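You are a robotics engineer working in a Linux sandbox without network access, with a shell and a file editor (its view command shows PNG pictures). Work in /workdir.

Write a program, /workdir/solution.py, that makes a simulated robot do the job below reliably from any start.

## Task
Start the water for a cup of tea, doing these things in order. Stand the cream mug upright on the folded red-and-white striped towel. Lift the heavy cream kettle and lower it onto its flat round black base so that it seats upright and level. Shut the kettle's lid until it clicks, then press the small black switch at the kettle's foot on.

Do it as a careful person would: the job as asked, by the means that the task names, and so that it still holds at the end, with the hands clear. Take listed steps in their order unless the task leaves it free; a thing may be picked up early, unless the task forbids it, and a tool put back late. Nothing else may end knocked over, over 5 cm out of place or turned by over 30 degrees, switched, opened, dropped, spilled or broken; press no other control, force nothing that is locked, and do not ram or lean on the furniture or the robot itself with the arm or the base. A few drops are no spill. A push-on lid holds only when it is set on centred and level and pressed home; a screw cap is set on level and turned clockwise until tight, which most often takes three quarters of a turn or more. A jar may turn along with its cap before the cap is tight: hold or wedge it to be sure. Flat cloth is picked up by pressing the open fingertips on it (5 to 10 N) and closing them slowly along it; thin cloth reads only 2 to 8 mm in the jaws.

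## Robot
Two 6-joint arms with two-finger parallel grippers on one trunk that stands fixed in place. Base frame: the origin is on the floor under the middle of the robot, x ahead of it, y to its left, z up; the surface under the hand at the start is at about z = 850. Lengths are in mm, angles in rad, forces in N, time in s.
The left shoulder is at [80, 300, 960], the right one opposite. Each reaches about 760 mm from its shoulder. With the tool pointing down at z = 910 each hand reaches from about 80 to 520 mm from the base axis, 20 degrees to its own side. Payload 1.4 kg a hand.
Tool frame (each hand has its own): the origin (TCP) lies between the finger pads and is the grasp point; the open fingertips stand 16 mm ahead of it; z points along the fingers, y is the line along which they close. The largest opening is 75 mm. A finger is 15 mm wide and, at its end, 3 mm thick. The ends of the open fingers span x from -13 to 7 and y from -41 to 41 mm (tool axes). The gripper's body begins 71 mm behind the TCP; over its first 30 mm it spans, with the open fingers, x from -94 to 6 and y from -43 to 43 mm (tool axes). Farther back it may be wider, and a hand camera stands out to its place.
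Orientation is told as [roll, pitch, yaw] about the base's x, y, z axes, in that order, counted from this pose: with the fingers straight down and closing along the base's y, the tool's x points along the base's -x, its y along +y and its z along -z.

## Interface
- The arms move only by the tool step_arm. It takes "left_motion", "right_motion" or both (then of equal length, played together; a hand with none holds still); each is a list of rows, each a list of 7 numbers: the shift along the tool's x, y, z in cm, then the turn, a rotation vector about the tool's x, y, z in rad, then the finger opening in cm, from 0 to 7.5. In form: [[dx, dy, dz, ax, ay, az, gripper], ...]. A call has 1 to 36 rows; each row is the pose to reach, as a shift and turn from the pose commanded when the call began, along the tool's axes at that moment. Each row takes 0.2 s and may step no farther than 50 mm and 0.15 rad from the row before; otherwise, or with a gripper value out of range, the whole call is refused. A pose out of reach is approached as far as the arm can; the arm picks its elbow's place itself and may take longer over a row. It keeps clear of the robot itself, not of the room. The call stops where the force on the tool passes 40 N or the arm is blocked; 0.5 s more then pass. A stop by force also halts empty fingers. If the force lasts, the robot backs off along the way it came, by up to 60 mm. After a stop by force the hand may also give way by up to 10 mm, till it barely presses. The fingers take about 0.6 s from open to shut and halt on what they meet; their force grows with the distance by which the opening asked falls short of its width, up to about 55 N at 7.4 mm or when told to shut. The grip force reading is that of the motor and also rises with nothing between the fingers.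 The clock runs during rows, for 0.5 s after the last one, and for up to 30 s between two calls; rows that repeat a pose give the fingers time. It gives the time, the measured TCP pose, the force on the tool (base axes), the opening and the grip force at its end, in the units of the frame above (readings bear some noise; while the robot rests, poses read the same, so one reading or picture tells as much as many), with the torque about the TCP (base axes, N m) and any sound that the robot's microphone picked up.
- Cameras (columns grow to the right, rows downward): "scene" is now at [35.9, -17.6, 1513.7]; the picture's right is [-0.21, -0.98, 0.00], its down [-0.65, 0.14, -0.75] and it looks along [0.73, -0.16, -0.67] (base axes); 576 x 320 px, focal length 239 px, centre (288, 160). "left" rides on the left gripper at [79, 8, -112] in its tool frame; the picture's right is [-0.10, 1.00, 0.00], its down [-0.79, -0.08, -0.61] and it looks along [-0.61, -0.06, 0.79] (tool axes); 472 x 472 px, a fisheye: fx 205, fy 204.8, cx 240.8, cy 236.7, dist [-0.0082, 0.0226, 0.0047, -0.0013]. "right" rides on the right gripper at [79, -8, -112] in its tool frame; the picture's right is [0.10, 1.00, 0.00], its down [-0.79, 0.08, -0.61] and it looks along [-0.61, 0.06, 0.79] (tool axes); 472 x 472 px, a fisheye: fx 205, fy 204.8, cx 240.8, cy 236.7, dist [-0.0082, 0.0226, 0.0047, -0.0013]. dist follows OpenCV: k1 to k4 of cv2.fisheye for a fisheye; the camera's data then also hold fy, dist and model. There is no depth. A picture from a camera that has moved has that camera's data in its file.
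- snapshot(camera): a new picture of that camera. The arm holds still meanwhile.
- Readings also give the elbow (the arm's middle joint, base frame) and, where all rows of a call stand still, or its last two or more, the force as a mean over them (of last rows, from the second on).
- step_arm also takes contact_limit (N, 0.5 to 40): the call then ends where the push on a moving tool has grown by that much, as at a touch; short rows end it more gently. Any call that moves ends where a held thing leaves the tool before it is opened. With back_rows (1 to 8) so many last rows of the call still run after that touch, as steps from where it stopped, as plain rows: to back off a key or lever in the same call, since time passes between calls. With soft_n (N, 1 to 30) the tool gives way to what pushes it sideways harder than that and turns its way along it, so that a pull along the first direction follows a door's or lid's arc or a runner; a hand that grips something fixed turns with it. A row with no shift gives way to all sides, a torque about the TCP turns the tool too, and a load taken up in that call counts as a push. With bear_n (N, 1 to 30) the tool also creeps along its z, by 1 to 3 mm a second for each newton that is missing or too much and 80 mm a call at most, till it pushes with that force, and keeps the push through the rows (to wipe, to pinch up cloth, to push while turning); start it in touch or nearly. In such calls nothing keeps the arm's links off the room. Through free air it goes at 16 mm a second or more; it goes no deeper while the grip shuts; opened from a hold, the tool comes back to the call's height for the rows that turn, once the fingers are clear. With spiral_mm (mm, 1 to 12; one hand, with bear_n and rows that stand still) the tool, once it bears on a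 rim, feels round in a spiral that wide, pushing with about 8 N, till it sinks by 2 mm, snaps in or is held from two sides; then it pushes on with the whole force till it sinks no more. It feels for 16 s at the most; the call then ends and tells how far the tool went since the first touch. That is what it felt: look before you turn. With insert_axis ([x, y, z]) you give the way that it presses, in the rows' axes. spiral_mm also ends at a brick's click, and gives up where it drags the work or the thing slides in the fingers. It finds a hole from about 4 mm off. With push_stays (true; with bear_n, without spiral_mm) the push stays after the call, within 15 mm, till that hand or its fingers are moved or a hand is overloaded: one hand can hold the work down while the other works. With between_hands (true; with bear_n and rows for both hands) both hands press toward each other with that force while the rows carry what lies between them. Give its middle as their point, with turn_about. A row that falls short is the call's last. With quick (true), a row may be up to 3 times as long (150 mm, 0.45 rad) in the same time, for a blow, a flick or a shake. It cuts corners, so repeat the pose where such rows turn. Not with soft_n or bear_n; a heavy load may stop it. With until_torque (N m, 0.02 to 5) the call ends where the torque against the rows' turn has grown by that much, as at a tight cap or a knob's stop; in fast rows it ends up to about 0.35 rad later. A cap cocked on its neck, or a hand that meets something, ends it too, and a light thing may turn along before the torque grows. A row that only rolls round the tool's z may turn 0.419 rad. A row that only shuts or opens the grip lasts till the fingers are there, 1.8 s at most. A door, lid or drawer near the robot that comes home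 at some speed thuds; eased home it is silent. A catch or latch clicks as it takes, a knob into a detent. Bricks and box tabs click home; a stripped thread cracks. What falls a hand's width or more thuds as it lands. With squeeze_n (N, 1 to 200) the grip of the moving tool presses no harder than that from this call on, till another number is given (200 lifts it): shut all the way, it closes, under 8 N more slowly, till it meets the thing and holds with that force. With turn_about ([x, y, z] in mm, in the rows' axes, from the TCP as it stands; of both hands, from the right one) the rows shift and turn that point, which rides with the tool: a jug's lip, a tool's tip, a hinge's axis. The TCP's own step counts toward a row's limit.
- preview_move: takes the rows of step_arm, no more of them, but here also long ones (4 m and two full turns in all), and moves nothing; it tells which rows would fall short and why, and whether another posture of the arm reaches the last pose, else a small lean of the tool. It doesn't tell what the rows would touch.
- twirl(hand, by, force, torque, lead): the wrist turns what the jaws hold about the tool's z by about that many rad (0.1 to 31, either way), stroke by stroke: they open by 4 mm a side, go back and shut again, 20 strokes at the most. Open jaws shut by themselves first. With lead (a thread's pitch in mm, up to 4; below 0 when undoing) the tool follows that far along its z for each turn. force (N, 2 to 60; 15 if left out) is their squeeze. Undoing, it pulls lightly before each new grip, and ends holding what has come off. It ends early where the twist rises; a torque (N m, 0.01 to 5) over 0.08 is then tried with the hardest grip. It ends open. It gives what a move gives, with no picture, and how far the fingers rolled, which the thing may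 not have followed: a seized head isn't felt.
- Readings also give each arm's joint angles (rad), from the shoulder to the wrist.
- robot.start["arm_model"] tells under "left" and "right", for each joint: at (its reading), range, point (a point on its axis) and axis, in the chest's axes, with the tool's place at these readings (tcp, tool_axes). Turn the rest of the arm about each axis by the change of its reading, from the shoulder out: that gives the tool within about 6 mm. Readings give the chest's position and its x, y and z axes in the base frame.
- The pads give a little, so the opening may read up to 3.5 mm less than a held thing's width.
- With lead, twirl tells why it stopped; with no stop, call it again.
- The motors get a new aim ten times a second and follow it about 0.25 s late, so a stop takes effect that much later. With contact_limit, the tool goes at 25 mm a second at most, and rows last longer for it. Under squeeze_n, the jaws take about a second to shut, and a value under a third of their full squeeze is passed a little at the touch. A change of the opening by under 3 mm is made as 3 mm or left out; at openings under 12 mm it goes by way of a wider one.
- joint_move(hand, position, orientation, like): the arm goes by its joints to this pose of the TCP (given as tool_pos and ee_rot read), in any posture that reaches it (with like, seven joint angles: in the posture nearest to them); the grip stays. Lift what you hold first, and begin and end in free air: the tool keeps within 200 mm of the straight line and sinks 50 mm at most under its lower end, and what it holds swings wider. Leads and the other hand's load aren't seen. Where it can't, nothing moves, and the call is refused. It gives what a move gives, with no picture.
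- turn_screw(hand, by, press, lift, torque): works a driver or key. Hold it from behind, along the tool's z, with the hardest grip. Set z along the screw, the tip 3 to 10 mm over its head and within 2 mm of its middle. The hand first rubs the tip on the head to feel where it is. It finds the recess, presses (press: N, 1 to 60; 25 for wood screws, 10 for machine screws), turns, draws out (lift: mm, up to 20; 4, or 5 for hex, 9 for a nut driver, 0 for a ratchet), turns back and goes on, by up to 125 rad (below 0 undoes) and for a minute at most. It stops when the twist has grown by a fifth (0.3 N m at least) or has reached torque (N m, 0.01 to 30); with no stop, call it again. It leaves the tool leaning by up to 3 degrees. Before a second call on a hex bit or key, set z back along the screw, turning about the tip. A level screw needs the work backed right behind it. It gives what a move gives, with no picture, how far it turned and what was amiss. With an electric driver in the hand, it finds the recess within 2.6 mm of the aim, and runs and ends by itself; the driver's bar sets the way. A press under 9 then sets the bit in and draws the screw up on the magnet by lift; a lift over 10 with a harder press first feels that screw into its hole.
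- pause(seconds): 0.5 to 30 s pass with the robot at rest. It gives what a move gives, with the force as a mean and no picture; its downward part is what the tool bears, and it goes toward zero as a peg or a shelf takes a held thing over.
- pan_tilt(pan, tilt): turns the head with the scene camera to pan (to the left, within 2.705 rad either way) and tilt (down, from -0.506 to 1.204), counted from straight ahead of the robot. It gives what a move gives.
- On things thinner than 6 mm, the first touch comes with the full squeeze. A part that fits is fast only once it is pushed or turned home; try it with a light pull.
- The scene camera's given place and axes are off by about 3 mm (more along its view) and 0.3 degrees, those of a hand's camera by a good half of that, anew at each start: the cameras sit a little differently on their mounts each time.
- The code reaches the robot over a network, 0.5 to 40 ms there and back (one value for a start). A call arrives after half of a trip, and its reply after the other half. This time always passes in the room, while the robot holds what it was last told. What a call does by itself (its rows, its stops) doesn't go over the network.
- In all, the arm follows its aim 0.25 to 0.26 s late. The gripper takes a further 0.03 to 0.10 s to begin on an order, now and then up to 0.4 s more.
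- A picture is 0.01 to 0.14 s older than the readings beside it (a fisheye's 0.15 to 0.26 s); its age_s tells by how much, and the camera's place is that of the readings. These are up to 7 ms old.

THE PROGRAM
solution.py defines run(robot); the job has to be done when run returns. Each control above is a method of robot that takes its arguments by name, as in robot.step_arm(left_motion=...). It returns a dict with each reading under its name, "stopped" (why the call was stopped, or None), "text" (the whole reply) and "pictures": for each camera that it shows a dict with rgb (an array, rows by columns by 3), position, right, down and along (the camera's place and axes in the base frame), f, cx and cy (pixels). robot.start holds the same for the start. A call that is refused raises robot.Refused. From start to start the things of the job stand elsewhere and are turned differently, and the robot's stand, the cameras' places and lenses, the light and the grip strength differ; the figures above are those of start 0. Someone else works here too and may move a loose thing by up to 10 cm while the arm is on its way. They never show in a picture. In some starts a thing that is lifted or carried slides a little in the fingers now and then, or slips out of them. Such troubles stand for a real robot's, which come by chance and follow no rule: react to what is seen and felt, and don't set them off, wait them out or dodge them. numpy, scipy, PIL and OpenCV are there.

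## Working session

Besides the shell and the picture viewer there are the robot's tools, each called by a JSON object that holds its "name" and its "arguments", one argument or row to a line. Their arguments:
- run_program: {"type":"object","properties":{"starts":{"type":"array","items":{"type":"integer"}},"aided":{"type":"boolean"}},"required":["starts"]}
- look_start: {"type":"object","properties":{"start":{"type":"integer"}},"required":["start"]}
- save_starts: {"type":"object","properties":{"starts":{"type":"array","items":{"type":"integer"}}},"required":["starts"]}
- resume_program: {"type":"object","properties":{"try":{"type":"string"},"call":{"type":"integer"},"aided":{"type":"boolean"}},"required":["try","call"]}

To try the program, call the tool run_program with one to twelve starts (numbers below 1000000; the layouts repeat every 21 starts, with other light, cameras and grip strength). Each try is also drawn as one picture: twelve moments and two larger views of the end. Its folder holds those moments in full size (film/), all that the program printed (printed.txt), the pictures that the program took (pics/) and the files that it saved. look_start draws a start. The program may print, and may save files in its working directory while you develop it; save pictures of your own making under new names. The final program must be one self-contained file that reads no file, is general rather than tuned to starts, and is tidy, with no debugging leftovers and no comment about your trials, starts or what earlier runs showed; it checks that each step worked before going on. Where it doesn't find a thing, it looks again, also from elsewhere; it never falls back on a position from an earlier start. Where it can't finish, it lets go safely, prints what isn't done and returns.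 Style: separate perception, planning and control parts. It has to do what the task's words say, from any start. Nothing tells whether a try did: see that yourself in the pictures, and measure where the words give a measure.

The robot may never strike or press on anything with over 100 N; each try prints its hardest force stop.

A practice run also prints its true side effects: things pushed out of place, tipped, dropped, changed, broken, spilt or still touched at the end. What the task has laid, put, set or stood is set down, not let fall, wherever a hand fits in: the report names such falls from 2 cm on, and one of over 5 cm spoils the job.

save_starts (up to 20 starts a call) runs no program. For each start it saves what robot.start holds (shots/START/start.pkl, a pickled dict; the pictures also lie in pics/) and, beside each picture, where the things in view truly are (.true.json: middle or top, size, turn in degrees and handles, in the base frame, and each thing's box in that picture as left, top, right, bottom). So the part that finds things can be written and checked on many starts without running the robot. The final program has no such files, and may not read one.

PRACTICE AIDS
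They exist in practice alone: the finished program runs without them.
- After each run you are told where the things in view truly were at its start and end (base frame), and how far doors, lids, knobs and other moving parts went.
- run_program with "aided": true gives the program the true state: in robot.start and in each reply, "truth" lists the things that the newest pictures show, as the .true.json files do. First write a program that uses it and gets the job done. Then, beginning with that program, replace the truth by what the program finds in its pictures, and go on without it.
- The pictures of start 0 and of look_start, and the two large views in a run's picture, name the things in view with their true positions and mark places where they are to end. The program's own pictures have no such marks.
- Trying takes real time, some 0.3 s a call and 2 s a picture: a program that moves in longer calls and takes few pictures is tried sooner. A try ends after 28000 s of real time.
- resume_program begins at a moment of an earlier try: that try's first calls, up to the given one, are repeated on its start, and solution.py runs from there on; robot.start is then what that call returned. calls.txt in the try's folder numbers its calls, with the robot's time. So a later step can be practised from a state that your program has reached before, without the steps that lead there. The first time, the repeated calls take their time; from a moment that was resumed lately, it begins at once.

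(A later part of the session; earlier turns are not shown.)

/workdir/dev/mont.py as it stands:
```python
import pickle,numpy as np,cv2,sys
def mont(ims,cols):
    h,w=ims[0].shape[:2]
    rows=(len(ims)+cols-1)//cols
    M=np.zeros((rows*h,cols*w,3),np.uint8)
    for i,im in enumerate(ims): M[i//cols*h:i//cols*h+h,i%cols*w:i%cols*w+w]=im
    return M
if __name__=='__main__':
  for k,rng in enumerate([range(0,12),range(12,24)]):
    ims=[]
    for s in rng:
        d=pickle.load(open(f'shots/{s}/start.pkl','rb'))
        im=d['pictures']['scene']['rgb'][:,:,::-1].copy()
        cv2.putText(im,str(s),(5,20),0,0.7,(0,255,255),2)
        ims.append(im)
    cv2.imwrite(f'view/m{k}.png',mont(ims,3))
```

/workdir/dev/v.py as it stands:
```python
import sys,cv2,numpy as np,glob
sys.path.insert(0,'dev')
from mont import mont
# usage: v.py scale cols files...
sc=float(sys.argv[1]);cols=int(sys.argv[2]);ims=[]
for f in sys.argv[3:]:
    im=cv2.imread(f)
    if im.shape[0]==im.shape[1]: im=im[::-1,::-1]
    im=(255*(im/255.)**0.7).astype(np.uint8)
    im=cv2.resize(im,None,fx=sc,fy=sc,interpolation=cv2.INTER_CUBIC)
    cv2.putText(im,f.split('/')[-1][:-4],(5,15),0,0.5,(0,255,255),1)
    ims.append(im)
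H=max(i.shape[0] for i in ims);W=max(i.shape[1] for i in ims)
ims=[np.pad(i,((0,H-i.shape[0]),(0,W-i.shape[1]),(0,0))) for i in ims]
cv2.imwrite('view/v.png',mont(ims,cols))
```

{"name": "run_program", "arguments": {
  "starts": [0],
  "aided": true
}}

```text
start 0: the program ran to its end; ended at 39 s after 42 calls; force stops 0; side effects: none; picture: runs/009_start0/film.png
truly, at the start (base frame, mm): mug middle [463.0, -151.0, 897.0], turned 106.0 degrees; folded tea towel middle [487.0, 132.0, 858.0], turned -137.0 degrees; kettle middle [669.0, -136.0, 948.0], turned -85.0 degrees; kettle base top [712.0, -389.0, 867.0], turned -175.0 degrees; kettle lid middle [672.0, -157.0, 1106.0], turned to 81.9 degrees (shut 0.0, open 82.0); kettle switch middle [575.0, -167.0, 872.0], turned to -0.0 degrees (shut 0.0, open 14.0); tasting bowl middle [467.0, 381.0, 878.0], turned 5.0 degrees; tasting bowl middle [456.0, 521.0, 878.0], turned 5.0 degrees; wooden spoon middle [540.0, -518.0, 858.0], turned -85.0 degrees; tasting counter fifth bay top drawer middle [547.0, 214.0, 706.0], slid to -0.0 (shut 0.0, open 336.0); kettle base middle [712.0, -389.0, 861.0], turned 95.0 degrees; tasting bowl middle [444.0, 660.0, 878.0], turned 5.0 degrees; tasting counter sixth door middle [460.0, -388.0, 461.0], turned to 0.0 degrees (shut 0.0, open 92.0); rice cooker heat dial middle [755.0, 322.0, 902.0], turned to 210.0 degrees (shut 210.0, open 0.0)
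truly, at the end (base frame, mm): mug middle [463.0, -151.0, 897.0], turned 106.0 degrees; folded tea towel middle [487.0, 132.0, 858.0], turned -137.0 degrees; kettle middle [705.0, -423.0, 964.0], turned -109.0 degrees; kettle base top [712.0, -390.0, 867.0], turned -175.0 degrees; kettle lid middle [698.0, -443.0, 1122.0], turned to 81.9 degrees (shut 0.0, open 82.0); kettle switch middle [606.0, -414.0, 888.0], turned to 0.0 degrees (shut 0.0, open 14.0); wooden spoon middle [540.0, -518.0, 858.0], turned -85.0 degrees; kettle base middle [712.0, -390.0, 861.0], turned 95.0 degrees; tasting bowl middle [467.0, 381.0, 878.0], turned 5.0 degrees; tasting bowl middle [456.0, 521.0, 878.0], turned 5.0 degrees; tasting counter fifth bay top drawer middle [547.0, 214.0, 706.0], slid to -0.0 (shut 0.0, open 336.0); saucepan middle [937.0, -464.0, 899.0], turned -85.0 degrees; saucepan lid middle [930.0, -381.0, 965.0], turned -85.0 degrees; tasting bowl middle [444.0, 660.0, 878.0], turned 5.0 degrees; blender speed dial middle [921.0, -184.0, 935.0], turned to 0.0 degrees (shut 0.0, open 120.0); rice cooker heat dial middle [755.0, 322.0, 902.0], turned to 210.0 degrees (shut 210.0, open 0.0)
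truly, parts that move: kettle lid turns from 0 (shut) to 82 (open) degrees: 81.9 at the start, 81.9 to 82 on the way, 81.9 at the end; kettle switch turns from 0 (shut) to 14 (open) degrees: -0 at the start, -0 to -0 on the way, 0 at the end; tasting counter fifth bay top drawer slides from 0 (shut) to 336 (open) mm: -0 at the start, -0 to -0 on the way, -0 at the end; tasting counter sixth door turns from 0 (shut) to 92 (open) degrees: 0 at the start, 0 to 0 on the way, 0 at the end; rice cooker heat dial turns from 210 (shut) to 0 (open) degrees: 210 at the start, 210 to 210 on the way, 210 at the end; blender speed dial turns from 0 (shut) to 120 (open) degrees: 0 at the start, 0 to 0 on the way, 0 at the end
-14.9  -11.4 -156.5] [ 2.  23.6 -4.1] F=[-6.2, 3.0, -13.0] T=[-1.45, 0.38, -0.09] w=21.0 g=55.1 stop=None {} kettle [704.0, -424.0, 977.0] y-110.0 tilt1 [877.0, 1077.0]
      off [-2.2  1.  10.1] [ 0.2 -0.5 -0.8]
  held err [  3.6   3.5 -13.8] [0.8 2.2 2.5] kettle [ 713.2 -390.   881.7] [  -0.5    0.6 -110.1] slide [0.6 0.3 1. ] [ 0.6 -0.6 -0.7] [array([ 712.6, -387.9,  850. ]), array([ 469.3, -169.1,  850. ])] [[(44, 65), (11, 20), (0, 0)], [(111, 131), (39, 42), (61, 65)]]
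carry t=29.7 p=[ 687.5 -511.7  979.1] lag=[ -12.5  -12.2 -145.9] [ 1.6 22.6 -4.1] F=[1.4, 0.5, -10.7] T=[-1.44, 0.33, -0.17] w=21.0 g=55.1 stop=None {} kettle [706.0, -425.0, 969.0] y-110.0 tilt1 [869.0, 1069.0]
      off [ 2.5 -1.1 20. ] [-0.4 -1.5 -0.7]
  held err [-4.9 10.  -3.2] [0.7 1.4 2.7] kettle [ 710.2 -385.4  884.2] [   1.5   -1.6 -109.7] slide [-0.2 -0.  -0. ] [ 0.  0. -0.] [array([ 713.7, -388.8,  850. ]), array([ 469.9, -169.1,  850. ])] [[(44, 65), (3, 21), (0, 0)], [(109, 130), (39, 42), (61, 65)]]
carry t=32.2 p=[ 686.4 -511.8  970.9] lag=[-12.8  -4.  -70.3] [ 0.5 11.3 -1.7] F=[1.8, -0.4, -4.2] T=[-0.73, 0.52, -0.26] w=20.9 g=54.9 stop=None {} kettle [705.0, -424.0, 964.0] y-109.0 tilt1 [865.0, 1064.0]
      off [ 1.4 -1.2 11.8] [-0.3 -0.9 -0.5]
  held err [ 0.9  5.2 -7.2] [0.3 1.5 2. ] kettle [ 714.3 -389.9  871.1] [   0.5   -1.  -109.5] slide [-0.5  0.7  0.1] [0.2 0.2 0.7] [array([ 712.7, -387.7,  850. ]), array([ 469.5, -169.3,  850. ])] [[(51, 65), (12, 21), (0, 0)], [(117, 130), (38, 42), (62, 65)]]
carry t=34.8 p=[ 685.7 -512.7  967.1] lag=[ 0.7 -2.1  8. ] [-0.6 -0.4 -0.6] F=[0.3, 1.2, 1.4] T=[-0.11, 0.36, -0.27] w=20.9 g=54.9 stop=None {} kettle [705.0, -424.0, 964.0] y-109.0 tilt1 [865.0, 1063.0]
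      off [ 0.7 -2.1  8. ] [-0.6 -0.4 -0.6]
  held err [-4.1  9.4  1.7] [0.5 0.4 1.9] kettle [ 709.7 -386.8  876.3] [   0.7   -1.3 -109.4] slide [-0.5  0.2 -0.1] [0.  0.4 0.3] [array([ 713.3, -388. ,  850. ]), array([ 469.6, -169.2,  850. ])] [[(46, 65), (2, 22), (0, 0)], [(115, 131), (40, 43), (62, 65)]]
grip t=37.0 p=[ 686.  -511.8  967.6] lag=[ 1.  -1.2  8.5] [-0.8 -0.5 -0.7] F=[1.7, -0.5, 1.6] T=[0.02, 0.03, -0.04] w=44.9 g=0.0 stop=None {} kettle [705.0, -423.0, 964.0] y-109.0 tilt0 [866.0, 1062.0]
nudge t=39.4 p=[ 607.  -508.6  951.7] lag=[ 2.   1.1 -7.4] [ 0.6  1.1 -0.2] F=[8.3, -2.9, -1.2] T=[0.02, 0.03, -0.03] w=44.9 g=0.1 stop=None {} kettle [705.0, -423.0, 964.0] y-109.0 tilt0 [866.0, 1062.0]
  look err [-8.1  6.9  5.8] [-0.5  4.1  3.1] [(69, 101), (17, 43)]
```

```bash
cd /workdir; R=$(ls -d runs/*/ | tail -1); tail -n +10 ${R}printed.txt | sed 's/stop=None {}//; s/array//g; s/  */ /g' | cut -c1-250; tail -3 ${R}calls.txt
```

```text
grip t=11.3 p=[ 689.6 -218. 949.8] lag=[-0.3 -1.8 5.3] [-2.2 -1.6 1.2] F=[-5.2, -1.1, 0.8] T=[-0.41, -0.37, 0.08] w=21.0 g=55.4 kettle [670.0, -136.0, 948.0] y-85.0 tilt0 [850.0, 1046.0]
 held err [ 1.8 1.5 -3.4] [-1.2 1.2 2.7] kettle [ 665.3 -101.5 853. ] [ -0.2 -0.7 -85. ] slide [ 0.1 -1.6 1.8] [ 0.5 -0.3 -0.9] [([ 713. , -389.5, 850. ]), ([ 470., -168., 850.])] [[(57, 73), (8, 18), (0, 0)], [(124, 131), (11, 16), (62, 65)]]
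carry t=14.9 p=[ 691.2 -217.1 956.5] lag=[ -13.5 -14.2 -130.6] [-8. 18.2 -2.3] F=[-0.7, -0.1, -12.4] T=[-1.15, -0.42, -0.04] w=20.9 g=54.7 kettle [670.0, -136.0, 948.0] y-84.0 tilt0 [850.0, 1046.0]
 off [1.6 0.9 6.7] [ 0. -1. 0.3]
 held err [ 3.6 2.8 -9.2] [-1.3 2.5 3.9] kettle [ 664.7 -100.1 854.2] [ -0.4 -0.4 -84.3] slide [0.1 0. 0.2] [ 0.1 -0.1 -0.7] [([ 711.6, -390. , 850. ]), ([ 470.8, -167.6, 850. ])] [[(55, 73), (9, 16), (0, 0)], [(118, 129), (13, 18), (62, 65)]]
carry t=17.0 p=[ 694.2 -218.7 991.7] lag=[ -0.7 -17.6 -170.1] [-8.6 22.2 -3.6] F=[9.1, 0.4, -15.8] T=[-1.45, -0.47, -0.06] w=21.0 g=55.2 kettle [674.0, -136.0, 981.0] y-85.0 tilt1 [881.0, 1081.0]
 off [ 4.6 -0.7 -8.1] [ 0.5 -0.3 -0.4]
 held err [ 3.7 4.8 -12.7] [-0.9 2.4 4.5] kettle [666.2 -99.6 888. ] [ -0.5 0.7 -84.3] slide [-1. -1.2 -0. ] [-0.2 0.3 0.1] [([ 712.7, -389.5, 850. ]), ([ 470.2, -168.4, 850. ])] [[(57, 71), (7, 9), (0, 0)], [(124, 130), (19, 21), (62, 65)]]
carry t=18.3 p=[ 693.6 -218.8 1003.1] lag=[ 1.7 -17.3 -166.7] [-8.5 22. -3.6] F=[5.0, 1.1, -14.8] T=[-1.43, -0.51, -0.1] w=21.0 g=54.8 kettle [673.0, -136.0, 993.0] y-85.0 tilt0 [894.0, 1091.0]
 off [ 5.3 -0.9 -4.3] [ 0.5 -0.6 -0.5]
 held err [ 3.8 0.2 -17.9] [-0.3 2.7 2.8] kettle [ 670. -102.1 894.3] [ -0.2 0.2 -84.6] slide [-0.4 0.3 -1.2] [-0.8 0.2 1.5] [([ 712.8, -388.2, 850. ]), ([ 469.7, -169. , 850. ])] [[(58, 65), (6, 10), (0, 0)], [(123, 129), (21, 22), (62, 65)]]
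carry t=23.5 p=[ 676.9 -505.2 1016.9] lag=[ -9.1 -13.5 -154.1] [ 1.5 22.5 -3.5] F=[-10.8, 4.4, -16.1] T=[-1.47, 0.15, -0.13] w=21.0 g=54.7 kettle [696.0, -420.0, 1007.0] y-110.0 tilt1 [907.0, 1107.0]
 off [-0.2 0.2 11.6] [-0.3 -1.9 -0.2]
 held err [ 0.1 3.3 -13.4] [1.7 1.7 1.6] kettle [ 706. -384.1 912.7] [ 0.8 -0.7 -109.5] slide [-1.6 0.5 -1.5] [-0.6 1.1 1.3] [([ 713.1, -388.1, 850. ]), ([ 469.3, -168.9, 850. ])] [[(48, 65), (10, 22), (0, 0)], [(107, 131), (40, 42), (62, 65)]]
carry t=25.4 p=[ 682.8 -508.9 993.1] lag=[ -13.1 -11.3 -158.6] [ 1.8 23.3 -3.5] F=[-9.1, 3.6, -15.3] T=[-1.43, 0.21, -0.08] w=21.0 g=55.5 kettle [702.0, -424.0, 983.0] y-110.0 tilt1 [883.0, 1083.0]
 off [-0.7 1.4 8.3] [ 0. -1. -0.3]
 held err [ -2. 3.8 -12.2] [1.4 1.4 1.3] kettle [ 708.6 -387.8 889.9] [ -0.3 0.4 -110.6] slide [-0.2 -0.5 0.2] [ 0. -0.1 -0.4] [([ 712.6, -387.8, 850. ]), ([ 469.2, -168.8, 850. ])] [[(42, 65), (7, 20), (0, 0)], [(106, 130), (39, 43), (61, 65)]]
carry t=27.4 p=[ 685. -510.7 986.9] lag=[ -14.9 -11.4 -156.5] [ 2. 23.6 -4.1] F=[-6.2, 3.0, -13.0] T=[-1.45, 0.38, -0.09] w=21.0 g=55.1 kettle [704.0, -424.0, 977.0] y-110.0 tilt1 [877.0, 1077.0]
 off [-2.2 1. 10.1] [ 0.2 -0.5 -0.8]
 held err [ 3.6 3.5 -13.8] [0.8 2.2 2.5] kettle [ 713.2 -390. 881.7] [ -0.5 0.6 -110.1] slide [0.6 0.3 1. ] [ 0.6 -0.6 -0.7] [([ 712.6, -387.9, 850. ]), ([ 469.3, -169.1, 850. ])] [[(44, 65), (11, 20), (0, 0)], [(111, 131), (39, 42), (61, 65)]]
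carry t=29.7 p=[ 687.5 -511.7 979.1] lag=[ -12.5 -12.2 -145.9] [ 1.6 22.6 -4.1] F=[1.4, 0.5, -10.7] T=[-1.44, 0.33, -0.17] w=21.0 g=55.1 kettle [706.0, -425.0, 969.0] y-110.0 tilt1 [869.0, 1069.0]
 off [ 2.5 -1.1 20. ] [-0.4 -1.5 -0.7]
 held err [-4.9 10. -3.2] [0.7 1.4 2.7] kettle [ 710.2 -385.4 884.2] [ 1.5 -1.6 -109.7] slide [-0.2 -0. -0. ] [ 0. 0. -0.] [([ 713.7, -388.8, 850. ]), ([ 469.9, -169.1, 850. ])] [[(44, 65), (3, 21), (0, 0)], [(109, 130), (39, 42), (61, 65)]]
carry t=32.2 p=[ 686.4 -511.8 970.9] lag=[-12.8 -4. -70.3] [ 0.5 11.3 -1.7] F=[1.8, -0.4, -4.2] T=[-0.73, 0.52, -0.26] w=20.9 g=54.9 kettle [705.0, -424.0, 964.0] y-109.0 tilt1 [865.0, 1064.0]
 off [ 1.4 -1.2 11.8] [-0.3 -0.9 -0.5]
 held err [ 0.9 5.2 -7.2] [0.3 1.5 2. ] kettle [ 714.3 -389.9 871.1] [ 0.5 -1. -109.5] slide [-0.5 0.7 0.1] [0.2 0.2 0.7] [([ 712.7, -387.7, 850. ]), ([ 469.5, -169.3, 850. ])] [[(51, 65), (12, 21), (0, 0)], [(117, 130), (38, 42), (62, 65)]]
carry t=34.8 p=[ 685.7 -512.7 967.1] lag=[ 0.7 -2.1 8. ] [-0.6 -0.4 -0.6] F=[0.3, 1.2, 1.4] T=[-0.11, 0.36, -0.27] w=20.9 g=54.9 kettle [705.0, -424.0, 964.0] y-109.0 tilt1 [865.0, 1063.0]
 off [ 0.7 -2.1 8. ] [-0.6 -0.4 -0.6]
 held err [-4.1 9.4 1.7] [0.5 0.4 1.9] kettle [ 709.7 -386.8 876.3] [ 0.7 -1.3 -109.4] slide [-0.5 0.2 -0.1] [0. 0.4 0.3] [([ 713.3, -388. , 850. ]), ([ 469.6, -169.2, 850. ])] [[(46, 65), (2, 22), (0, 0)], [(115, 131), (40, 43), (62, 65)]]
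grip t=37.0 p=[ 686. -511.8 967.6] lag=[ 1. -1.2 8.5] [-0.8 -0.5 -0.7] F=[1.7, -0.5, 1.6] T=[0.02, 0.03, -0.04] w=44.9 g=0.0 kettle [705.0, -423.0, 964.0] y-109.0 tilt0 [866.0, 1062.0]
nudge t=39.4 p=[ 607. -508.6 951.7] lag=[ 2. 1.1 -7.4] [ 0.6 1.1 -0.2] F=[8.3, -2.9, -1.2] T=[0.02, 0.03, -0.03] w=44.9 g=0.1 kettle [705.0, -423.0, 964.0] y-109.0 tilt0 [866.0, 1062.0]
 look err [-8.1 6.9 5.8] [-0.5 4.1 3.1] [(69, 101), (17, 43)]
40 37.0 s step_arm
41 39.4 s step_arm
42 39.4 s snapshot
```

```bash
cd /workdir; R=runs/009_start0/pics; ls $R | grep png | tr '\n' ' '; python3 dev/v.py 1.1 3 $(ls $R/*right.png | sed -n '5p;8p;10p;12p;14p;15p')
```

```text
000_left.png 000_right.png 000_scene.png 005_right.png 007_right.png 009_right.png 013_right.png 014_scene.png 016_right.png 017_scene.png 019_right.png 020_scene.png 022_right.png 023_scene.png 026_right.png 027_scene.png 029_right.png 030_scene.png 032_right.png 033_scene.png 035_right.png 036_scene.png 038_right.png 039_scene.png 041_right.png 042_scene.png 045_right.png 
```

View /workdir/view/v.png

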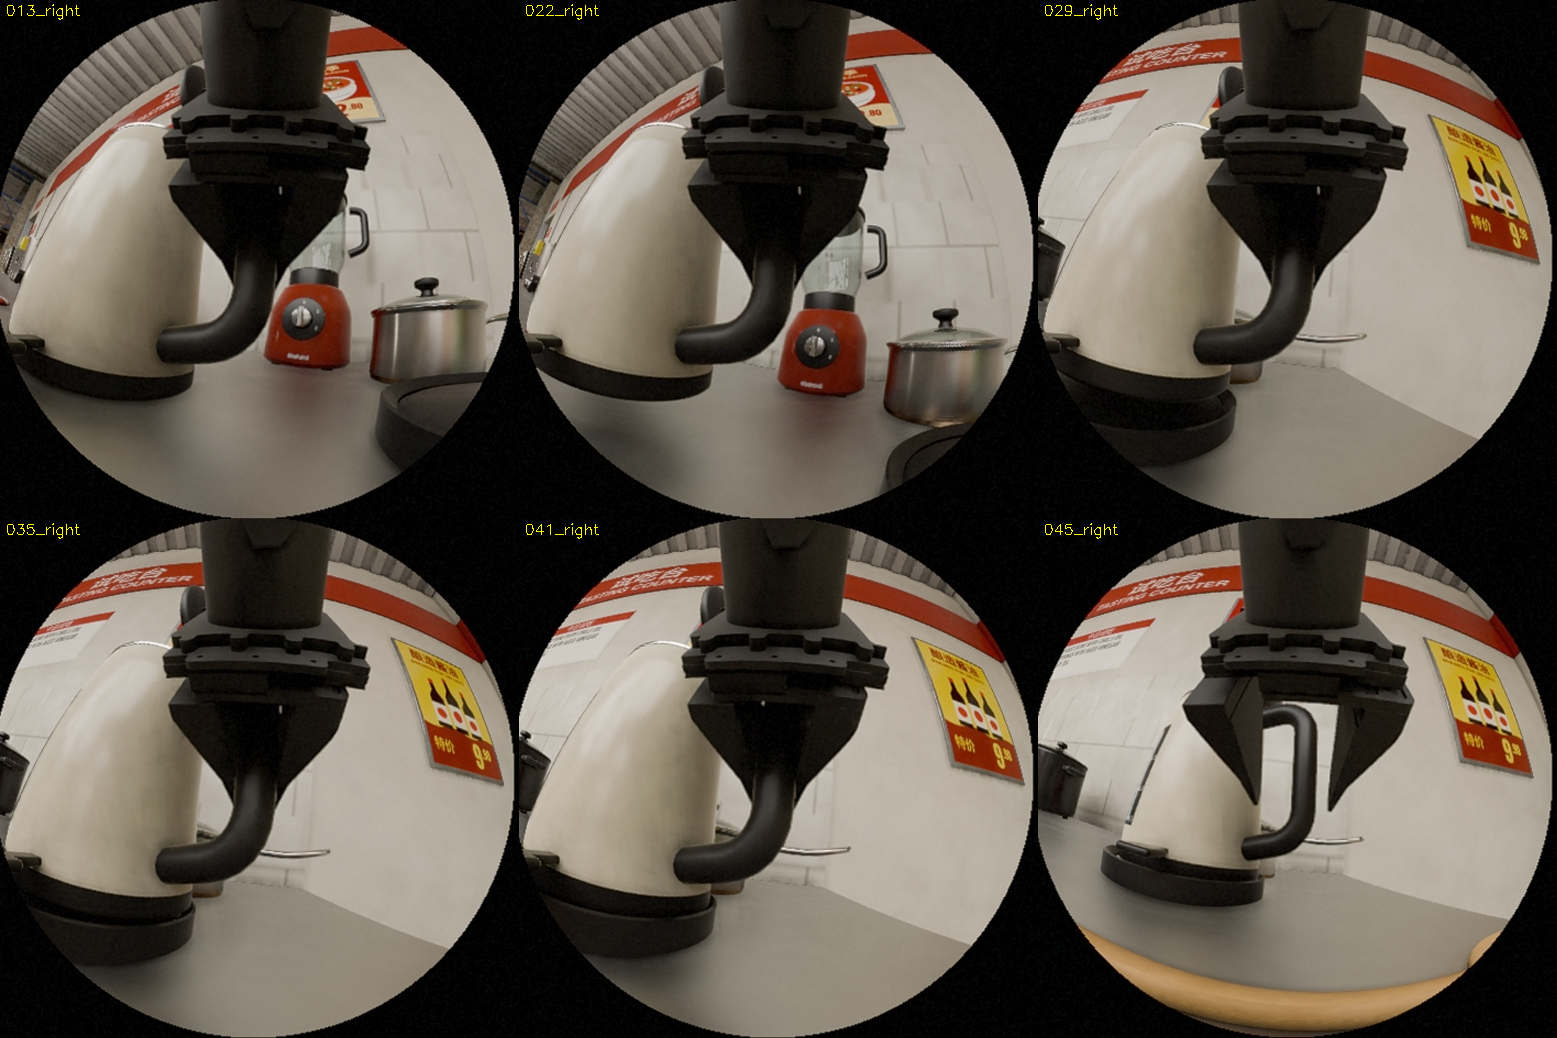

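```bash
cd /workdir && ls . src dev runs && wc -l src/*.py dev/*.py && cat src/00_head.py src/10_geometry.py src/20_shapes.py
```

```text
.:
dev
pics
runs
shots
solution.py
src
start0
view

dev:
base.py
ctl0.py
e1.py
e2.py
e3.py
e4.py
e5.py
e6.py
fit0.py
kin.py
lib.py
mont.py
ortho.py
rect.py
shape.pkl
stiff.py
t_arm.py
t_fit.py
table.py
v.py

runs:
002_start1
004_start0
005_start0
006_start0
007_start0
008_start0
009_start0

src:
00_head.py
10_geometry.py
20_shapes.py
30_picture.py
40_arm.py
   20 src/00_head.py
  105 src/10_geometry.py
  244 src/20_shapes.py
  198 src/30_picture.py
   71 src/40_arm.py
   36 dev/base.py
   75 dev/ctl0.py
   20 dev/e1.py
   24 dev/e2.py
   15 dev/e3.py
   19 dev/e4.py
   19 dev/e5.py
   23 dev/e6.py
  162 dev/fit0.py
   35 dev/kin.py
   37 dev/lib.py
   16 dev/mont.py
   12 dev/ortho.py
   22 dev/rect.py
   10 dev/stiff.py
   10 dev/t_arm.py
   15 dev/t_fit.py
   18 dev/table.py
   15 dev/v.py
 1221 total
"""Start the water for tea: mug on the towel, kettle on its base, lid shut, switch on.

Parts: geometry, shapes, perception, planning, control, and the job itself.
Lengths are in mm, angles in rad, poses are 4 x 4 matrices in the robot's base frame.
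"""
import cv2
import numpy as np
from scipy.ndimage import map_coordinates
from scipy.spatial.transform import Rotation

COUNTER_Z = 850.0
DEG = np.pi / 180
X, Y, Z = np.eye(3)
FINGERS_DOWN = np.diag([-1.0, 1.0, -1.0])


class Trouble(Exception):
    """A step did not work out; the message says what was seen or felt."""


# ======================================================================== geometry

def unit(v):
    return v / np.maximum(np.linalg.norm(v, axis=-1, keepdims=True), 1e-9)


def wrap(angle):
    return (angle + np.pi) % (2 * np.pi) - np.pi


def polar(radius, angle, z=0.0):
    return np.stack(np.broadcast_arrays(radius * np.cos(angle), radius * np.sin(angle), z), -1)


def bearing(v):
    return np.arctan2(v[..., 1], v[..., 0])


def turn(rotvec):
    return Rotation.from_rotvec(rotvec).as_matrix()


def rotvec(matrix):
    return Rotation.from_matrix(matrix).as_rotvec()


def make_pose(position=(0, 0, 0), rotation=np.eye(3)):
    pose = np.eye(4)
    pose[:3, :3], pose[:3, 3] = rotation, position
    return pose


def upright(x, y, z, yaw=0.0):
    return make_pose((x, y, z), turn(yaw * Z))


def aimed(position, heading, tilt, roll=0.0):
    """Tool pose with the fingers raised by tilt from straight down, toward heading."""
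    return make_pose(position, turn(heading * Z) @ turn(-tilt * Y) @ FINGERS_DOWN @ turn(roll * Z))


def inverse(pose):
    return make_pose(-pose[:3, :3].T @ pose[:3, 3], pose[:3, :3].T)


def to_world(pose, points):
    return np.asarray(points, float) @ pose[:3, :3].T + pose[:3, 3]


def to_local(pose, points):
    return (points - pose[:3, 3]) @ pose[:3, :3]


def shifted(pose, shift):
    return make_pose(pose[:3, 3] + shift, pose[:3, :3])


def displaced(pose, step, pivot=None):
    """The pose shifted by step[:3] and turned by step[3:] about the pivot (its origin if None)."""
    pivot = pose[:3, 3] if pivot is None else pivot
    spin = turn(step[3:])
    return make_pose(pivot + spin @ (pose[:3, 3] - pivot) + step[:3], spin @ pose[:3, :3])


def difference(start, end):
    """The step with which displaced() takes start to end."""
    return np.r_[end[:3, 3] - start[:3, 3], rotvec(end[:3, :3] @ start[:3, :3].T)]


def gap(start, end):
    """Distance and angle between two poses."""
    step = difference(start, end)
    return np.linalg.norm(step[:3]), np.linalg.norm(step[3:])


def between(start, end, stride, swing):
    """Poses along the straight way, at most stride and swing apart; the last one is end."""
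    step = difference(start, end)
    count = max(1, int(np.ceil(max(np.linalg.norm(step[:3]) / stride, np.linalg.norm(step[3:]) / swing))))
    return [displaced(start, step * k / count) for k in range(1, count + 1)]


def yaw_of(pose):
    return bearing(pose[:3, 0])


def lean_of(pose):
    return np.arccos(np.clip(pose[2, 2], -1, 1))


def distance_to_path(points, path):
    """Distance from each point to a polyline."""
    start, along = path[:-1], np.diff(path, axis=0)
    offset = points[..., None, :] - start
    share = np.clip((offset * along).sum(-1) / (along * along).sum(-1), 0, 1)
    return np.sqrt(((offset - share[..., None] * along) ** 2).sum(-1).min(-1))


def distance_to_drum(points, radius, bottom, top):
    """Signed distance to an upright cylinder round the z axis."""
    out = np.hypot(points[..., 0], points[..., 1]) - radius
    over = np.maximum(bottom - points[..., 2], points[..., 2] - top)
    return np.hypot(np.maximum(out, 0), np.maximum(over, 0)) + np.minimum(np.maximum(out, over), 0)


# ======================================================================== shapes
# A shape's origin is the middle of its underside; its x points to the handle.
# An outline is an array of rows: point, tangent, outward direction, and +1 or -1
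# for an edge whose inner side is the brighter or the darker one.

BRIGHT, DARK = 1.0, -1.0


def edge_rows(points, tangents, outward, shade):
    points, tangents, outward = np.broadcast_arrays(points, tangents, outward)
    return np.c_[points, tangents, outward, np.full(len(points), shade)]


def side_edges(profile, eye, count, shade):
    """The two flanks of a turned body whose profile lists (radius, height)."""
    z = np.linspace(profile[0, 1] + 2, profile[-1, 1] - 2, count)
    radius, below, above = (np.interp(z + dz, profile[:, 1], profile[:, 0]) for dz in (0, -2, 2))
    slope = (above - below) / 4
    half = np.arccos(np.clip((radius - slope * (z - eye[2])) / max(np.hypot(*eye[:2]), 1), -1, 1))
    return np.concatenate([edge_rows(polar(radius, a, z), polar(slope, a, 1.0), polar(1.0, a), shade)
                           for a in (bearing(eye) + half, bearing(eye) - half)])


def ring_edges(radius, z, eye, first, last, count, outward, shade):
    """Part of a level circle; the angles count from the side that faces the eye."""
    a = bearing(eye) + np.linspace(first, last, count)
    return edge_rows(polar(radius, a, z), polar(1.0, a + np.pi / 2), polar(outward[0], a, outward[1]), shade)


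def tube_edges(path, radii, eye, shade):
    tangents = unit(np.gradient(path, axis=0))
    across = unit(np.cross(tangents, eye - path))
    offset = across * radii ** 2 / np.linalg.norm(across * radii, axis=1, keepdims=True)
    return np.concatenate([edge_rows(path + s * offset, tangents, s * across, shade) for s in (1, -1)])


def line_edges(start, end, count, outward, shade):
    share = (np.arange(count)[:, None] + 0.5) / count
    return edge_rows(start + share * (end - start), unit(end - start), outward, shade)


def moved_edges(pose, rows):
    spin = pose[:3, :3].T
    return np.c_[to_world(pose, rows[:, :3]), rows[:, 3:6] @ spin, rows[:, 6:9] @ spin, rows[:, 9]]


def in_handle_plane(points):
    return np.insert(np.array(points, float), 1, 0.0, axis=1)


class Mug:
    RADIUS, HEIGHT, SIZE = 39.5, 95.0, 95.0
    PROFILE = np.array([(38.0, 8), (38.7, 20), (39.5, 55), (40.0, 93)])
    HANDLE = in_handle_plane([(48, 80.5), (56, 80.5), (64, 76), (70, 67), (72.5, 56), (71.5, 44),
                              (66, 33), (58, 24), (49, 17.5)])

    def round_edges(self, eye):
        parts = [side_edges(self.PROFILE, eye, 11, BRIGHT),
                 ring_edges(37.6, 2.0, eye, -65 * DEG, 65 * DEG, 14, (1, -1), BRIGHT)]
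        if eye[2] > self.HEIGHT + 10:
            parts.append(ring_edges(38.7, 94.5, eye, 105 * DEG, 255 * DEG, 14, (1, 1), BRIGHT))
        return np.concatenate(parts)

    def other_edges(self, eye):
        rows = tube_edges(self.HANDLE, np.array([4.5, 6.2, 4.5]), eye, BRIGHT)
        behind = rows[:, None, :3] + unit(rows[:, :3] - eye)[:, None] * np.arange(0, 90, 6)[:, None]
        return rows[self.body_distance(behind).min(1) > 2]

    def body_distance(self, points):
        return distance_to_drum(points, self.RADIUS - 1.5, 3, self.HEIGHT - 1.5)

    def distance(self, points):
        return np.minimum(self.body_distance(points), distance_to_path(points, self.HANDLE[::2]) - 5)


class Base:
    RADIUS, HEIGHT, SEAT, SIZE = 88.5, 23.0, 17.0, 95.0

    def round_edges(self, eye):
        half = np.arccos(min(1.0, self.RADIUS / max(np.hypot(*eye[:2]), 1)))
        return np.concatenate([
            ring_edges(self.RADIUS, 0.0, eye, 0.1 - half, half - 0.1, 28, (1, -1), DARK),
            ring_edges(self.RADIUS, self.HEIGHT, eye, half + 0.1, 2 * np.pi - half - 0.1, 28, (1, 1), DARK),
            side_edges(np.array([(self.RADIUS, 0), (self.RADIUS, self.HEIGHT)]), eye, 3, DARK)])

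    def other_edges(self, eye):
        return np.zeros((0, 10))

    def distance(self, points):
        return distance_to_drum(points, self.RADIUS - 1, 1, self.HEIGHT - 1)


class Kettle:
    RADIUS, HEIGHT, SIZE = 78.0, 196.0, 320.0
    PROFILE = np.array([(78.2, 15), (77.9, 30), (73.8, 70), (68.5, 120), (63.7, 165), (60.4, 188)])
    HANDLE = in_handle_plane([
        (72, 177.3), (80, 178), (88, 178.6), (97, 178.6), (107, 175.5), (115, 169), (120, 160), (122.3, 149),
        (123, 139), (123.6, 129), (124.2, 119), (124.8, 109), (125.4, 99), (126, 89), (126.6, 78), (126.5, 66),
        (123, 55), (116, 47.5), (105, 43), (96, 40.3), (87, 37.6)])
    HANDLE_RADIUS = 11.0
    WINDOW_BEARING = -102 * DEG
    HINGE = np.array([62.0, 0, 199])
    LID_OPEN, LID_RADIUS, LID_MIDDLE, LID_LENGTH = 82 * DEG, 57.6, 59.6, 103.0
    KNOB = np.array([-74.0, 0, 16])
    SWITCH_BEARING, SWITCH_TRAVEL = -60 * DEG, 14 * DEG
    PADDLE = np.array([42.0, 0, 0])

    def __init__(self, lid=LID_OPEN, switch=0.0):
        self.lid, self.switch = lid, switch

    def lid_frame(self):
        """Frame at the hinge in which the lid lies along -x, with its knob toward +z."""
        return make_pose(self.HINGE, turn(self.lid * Y))

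    def switch_frame(self):
        """Frame at the switch's pivot in which its lever lies along +x."""
        return make_pose(polar(72.0, self.SWITCH_BEARING, 22.0), turn(self.SWITCH_BEARING * Z) @ turn(self.switch * Y))

    def radius_at(self, z):
        return np.interp(z, self.PROFILE[:, 1], self.PROFILE[:, 0])

    def round_edges(self, eye):
        parts = [side_edges(self.PROFILE, eye, 18, BRIGHT),
                 ring_edges(78.2, 15.0, eye, -62 * DEG, 62 * DEG, 22, (0, -1), BRIGHT),
                 ring_edges(77.2, 0.0, eye, -62 * DEG, 62 * DEG, 16, (1, -1), DARK)]
        if eye[2] > self.HEIGHT + 35:
            parts.append(ring_edges(56.5, self.HEIGHT, eye, -60 * DEG, 60 * DEG, 14, (1, 0), DARK))
        return np.concatenate(parts)

    def other_edges(self, eye):
        return np.concatenate([tube_edges(self.HANDLE, np.array([11.2, 10.5, 11.2]), eye, DARK),
                               self.window_edges(eye), self.lid_edges(eye), self.switch_edges(eye)])

    def window_edges(self, eye):
        if unit(eye[:2] - polar(70.0, self.WINDOW_BEARING)[:2]) @ polar(1.0, self.WINDOW_BEARING)[:2] < 0.5:
            return np.zeros((0, 10))
        z = np.linspace(40, 138, 9)
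        radius, parts = self.radius_at(z) + 1, []
        for side, end in ((1, 34.1), (-1, 143.9)):
            a = self.WINDOW_BEARING + side * 12.2 / radius
            parts.append(edge_rows(polar(radius, a, z), Z, polar(1.0, a + side * np.pi / 2), DARK))
            a = self.WINDOW_BEARING + np.array([-0.06, 0.06])
            parts.append(edge_rows(polar(self.radius_at(end) + 1, a, end), polar(1.0, a + np.pi / 2), -side * Z, DARK))
        return np.concatenate(parts)

    def lid_edges(self, eye):
        frame = self.lid_frame()
        view = unit(to_local(frame, eye) + self.LID_MIDDLE * X)
        if abs(view[2]) < 0.35 or self.lid < 20 * DEG:
            return np.zeros((0, 10))
        a = np.pi + DEG * np.r_[np.linspace(45, 140, 8), -np.linspace(45, 140, 8)]
        outward = polar(1.0, a)
        points = self.LID_RADIUS * outward - self.LID_MIDDLE * X
        points[:, 2] = -0.7 - 1.3 * np.sign(view[2] * (outward @ view))
        front = -self.LID_LENGTH * X
        return moved_edges(frame, np.r_[edge_rows(points, polar(1.0, a + np.pi / 2), outward, DARK),
                                        line_edges(front - 25 * Y, front + 25 * Y, 5, -X, DARK)])

    def switch_edges(self, eye):
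        frame = self.switch_frame()
        eye, parts = to_local(frame, eye), []
        for start, end, outward in (((30, 12.6), (51, 12.6), Y), ((30, -12.6), (51, -12.6), -Y),
                                    ((53.6, -10), (53.6, 10), X)):
            start, end = np.r_[start, 0.0], np.r_[end, 0.0]
            z = -3.7 if outward @ (eye - start) * eye[2] > 0 else 1.0
            parts.append(line_edges(start + z * Z, end + z * Z, 3, outward, DARK))
        return moved_edges(frame, np.concatenate(parts))

    def body_distance(self, points):
        return distance_to_drum(points, self.radius_at(points[..., 2]) - 1, 1, self.HEIGHT - 1)

    def handle_distance(self, points):
        return distance_to_path(points, self.HANDLE[[0, 3, 5, 7, 15, 17, 20]]) - self.HANDLE_RADIUS

    def lid_distance(self, points):
        points = to_local(self.lid_frame(), points)
        disc = np.maximum(distance_to_drum(points + self.LID_MIDDLE * X, self.LID_RADIUS - 1, -1, 1),
                          -points[..., 0] - self.LID_LENGTH + 1)
        return np.minimum(disc, np.linalg.norm(points - self.KNOB, axis=-1) - 12)

    def switch_distance(self, points):
        return distance_to_drum(to_local(self.switch_frame(), points) - self.PADDLE, 12.0, -3, 1)

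    def distance(self, points):
        return np.minimum.reduce([self.body_distance(points), self.handle_distance(points),
                                  self.lid_distance(points), self.switch_distance(points)])


class Gripper:
    """The hand's solids in the tool frame; the opening is in mm."""
    FINGER = np.array([(7, 0, 16), (-6, 0, 16), (7, 3, 16), (-6, 3, 16), (8, 0, -66), (8, 24, -58), (8, 24, -70),
                       (-56, 0, -44), (-56, 16, -48), (-66, 24, -70), (-66, 0, -70)], float)
    BODY = np.array([(x, y, z) for x in (-96, 8) for y in (-44, 44) for z in (-60, -88)], float)
    MOTOR = np.concatenate([polar(31.0, np.arange(8) * np.pi / 4, z) - 44 * X for z in (-85.0, -200.0)])

    @classmethod
    def hulls(cls, opening):
        finger = cls.FINGER + Y * opening / 2
        return [finger, finger * (1, -1, 1), cls.BODY, cls.MOTOR]

    @staticmethod
    def finger_balls(opening):
        """Balls (centre, radius) that fill both fingers."""
        balls = [(x, opening / 2 + r, z, r) for z, r, xs in (
            (14, 2, (5, -4)), (4, 3, (4, -4, -13)), (-8, 4.5, (3, -10, -22)), (-21, 6, (2, -10, -22, -32)),
            (-36, 8, (0, -14, -28, -42)), (-56, 12, (-4, -22, -40, -58))) for x in xs]
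        return np.r_[balls, np.array(balls) * (1, -1, 1, 1)]

    @staticmethod
    def body_balls():
        """Balls that fill the gripper's body, its motor and the camera on its stalk."""
        plate = [(x, y, -76, 15) for x in (-82, -57, -32, -7) for y in (-30, 0, 30)]
        motor = [(-44, 0, z, 32) for z in (-105, -135, -165)]
        stalk = [(x, 0, -122, 10) for x in (0, 18, 36, 54)]
        return np.array(plate + motor + stalk + [(80, 0, -120, 22)], float)


class Thing:
    """A shape at a pose."""

    def __init__(self, name, shape, pose):
        self.name, self.shape, self.pose = name, shape, pose

    @property
    def position(self):
        return self.pose[:3, 3]

    def at(self, pose):
        return Thing(self.name, self.shape, pose)

    def outline(self, eye, round_only=False):
        eye = to_local(self.pose, eye)
        rows = self.shape.round_edges(eye)
        return moved_edges(self.pose, rows if round_only else np.r_[rows, self.shape.other_edges(eye)])

    def distance(self, points):
        """Signed distance of the points, exact only near the thing."""
        local = to_local(self.pose, points)
        result = distance_to_drum(local, min(self.shape.SIZE, 140.0), 0, self.shape.SIZE) + 1
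        near = result < 60
        result[near] = self.shape.distance(local[near])
        return result
```

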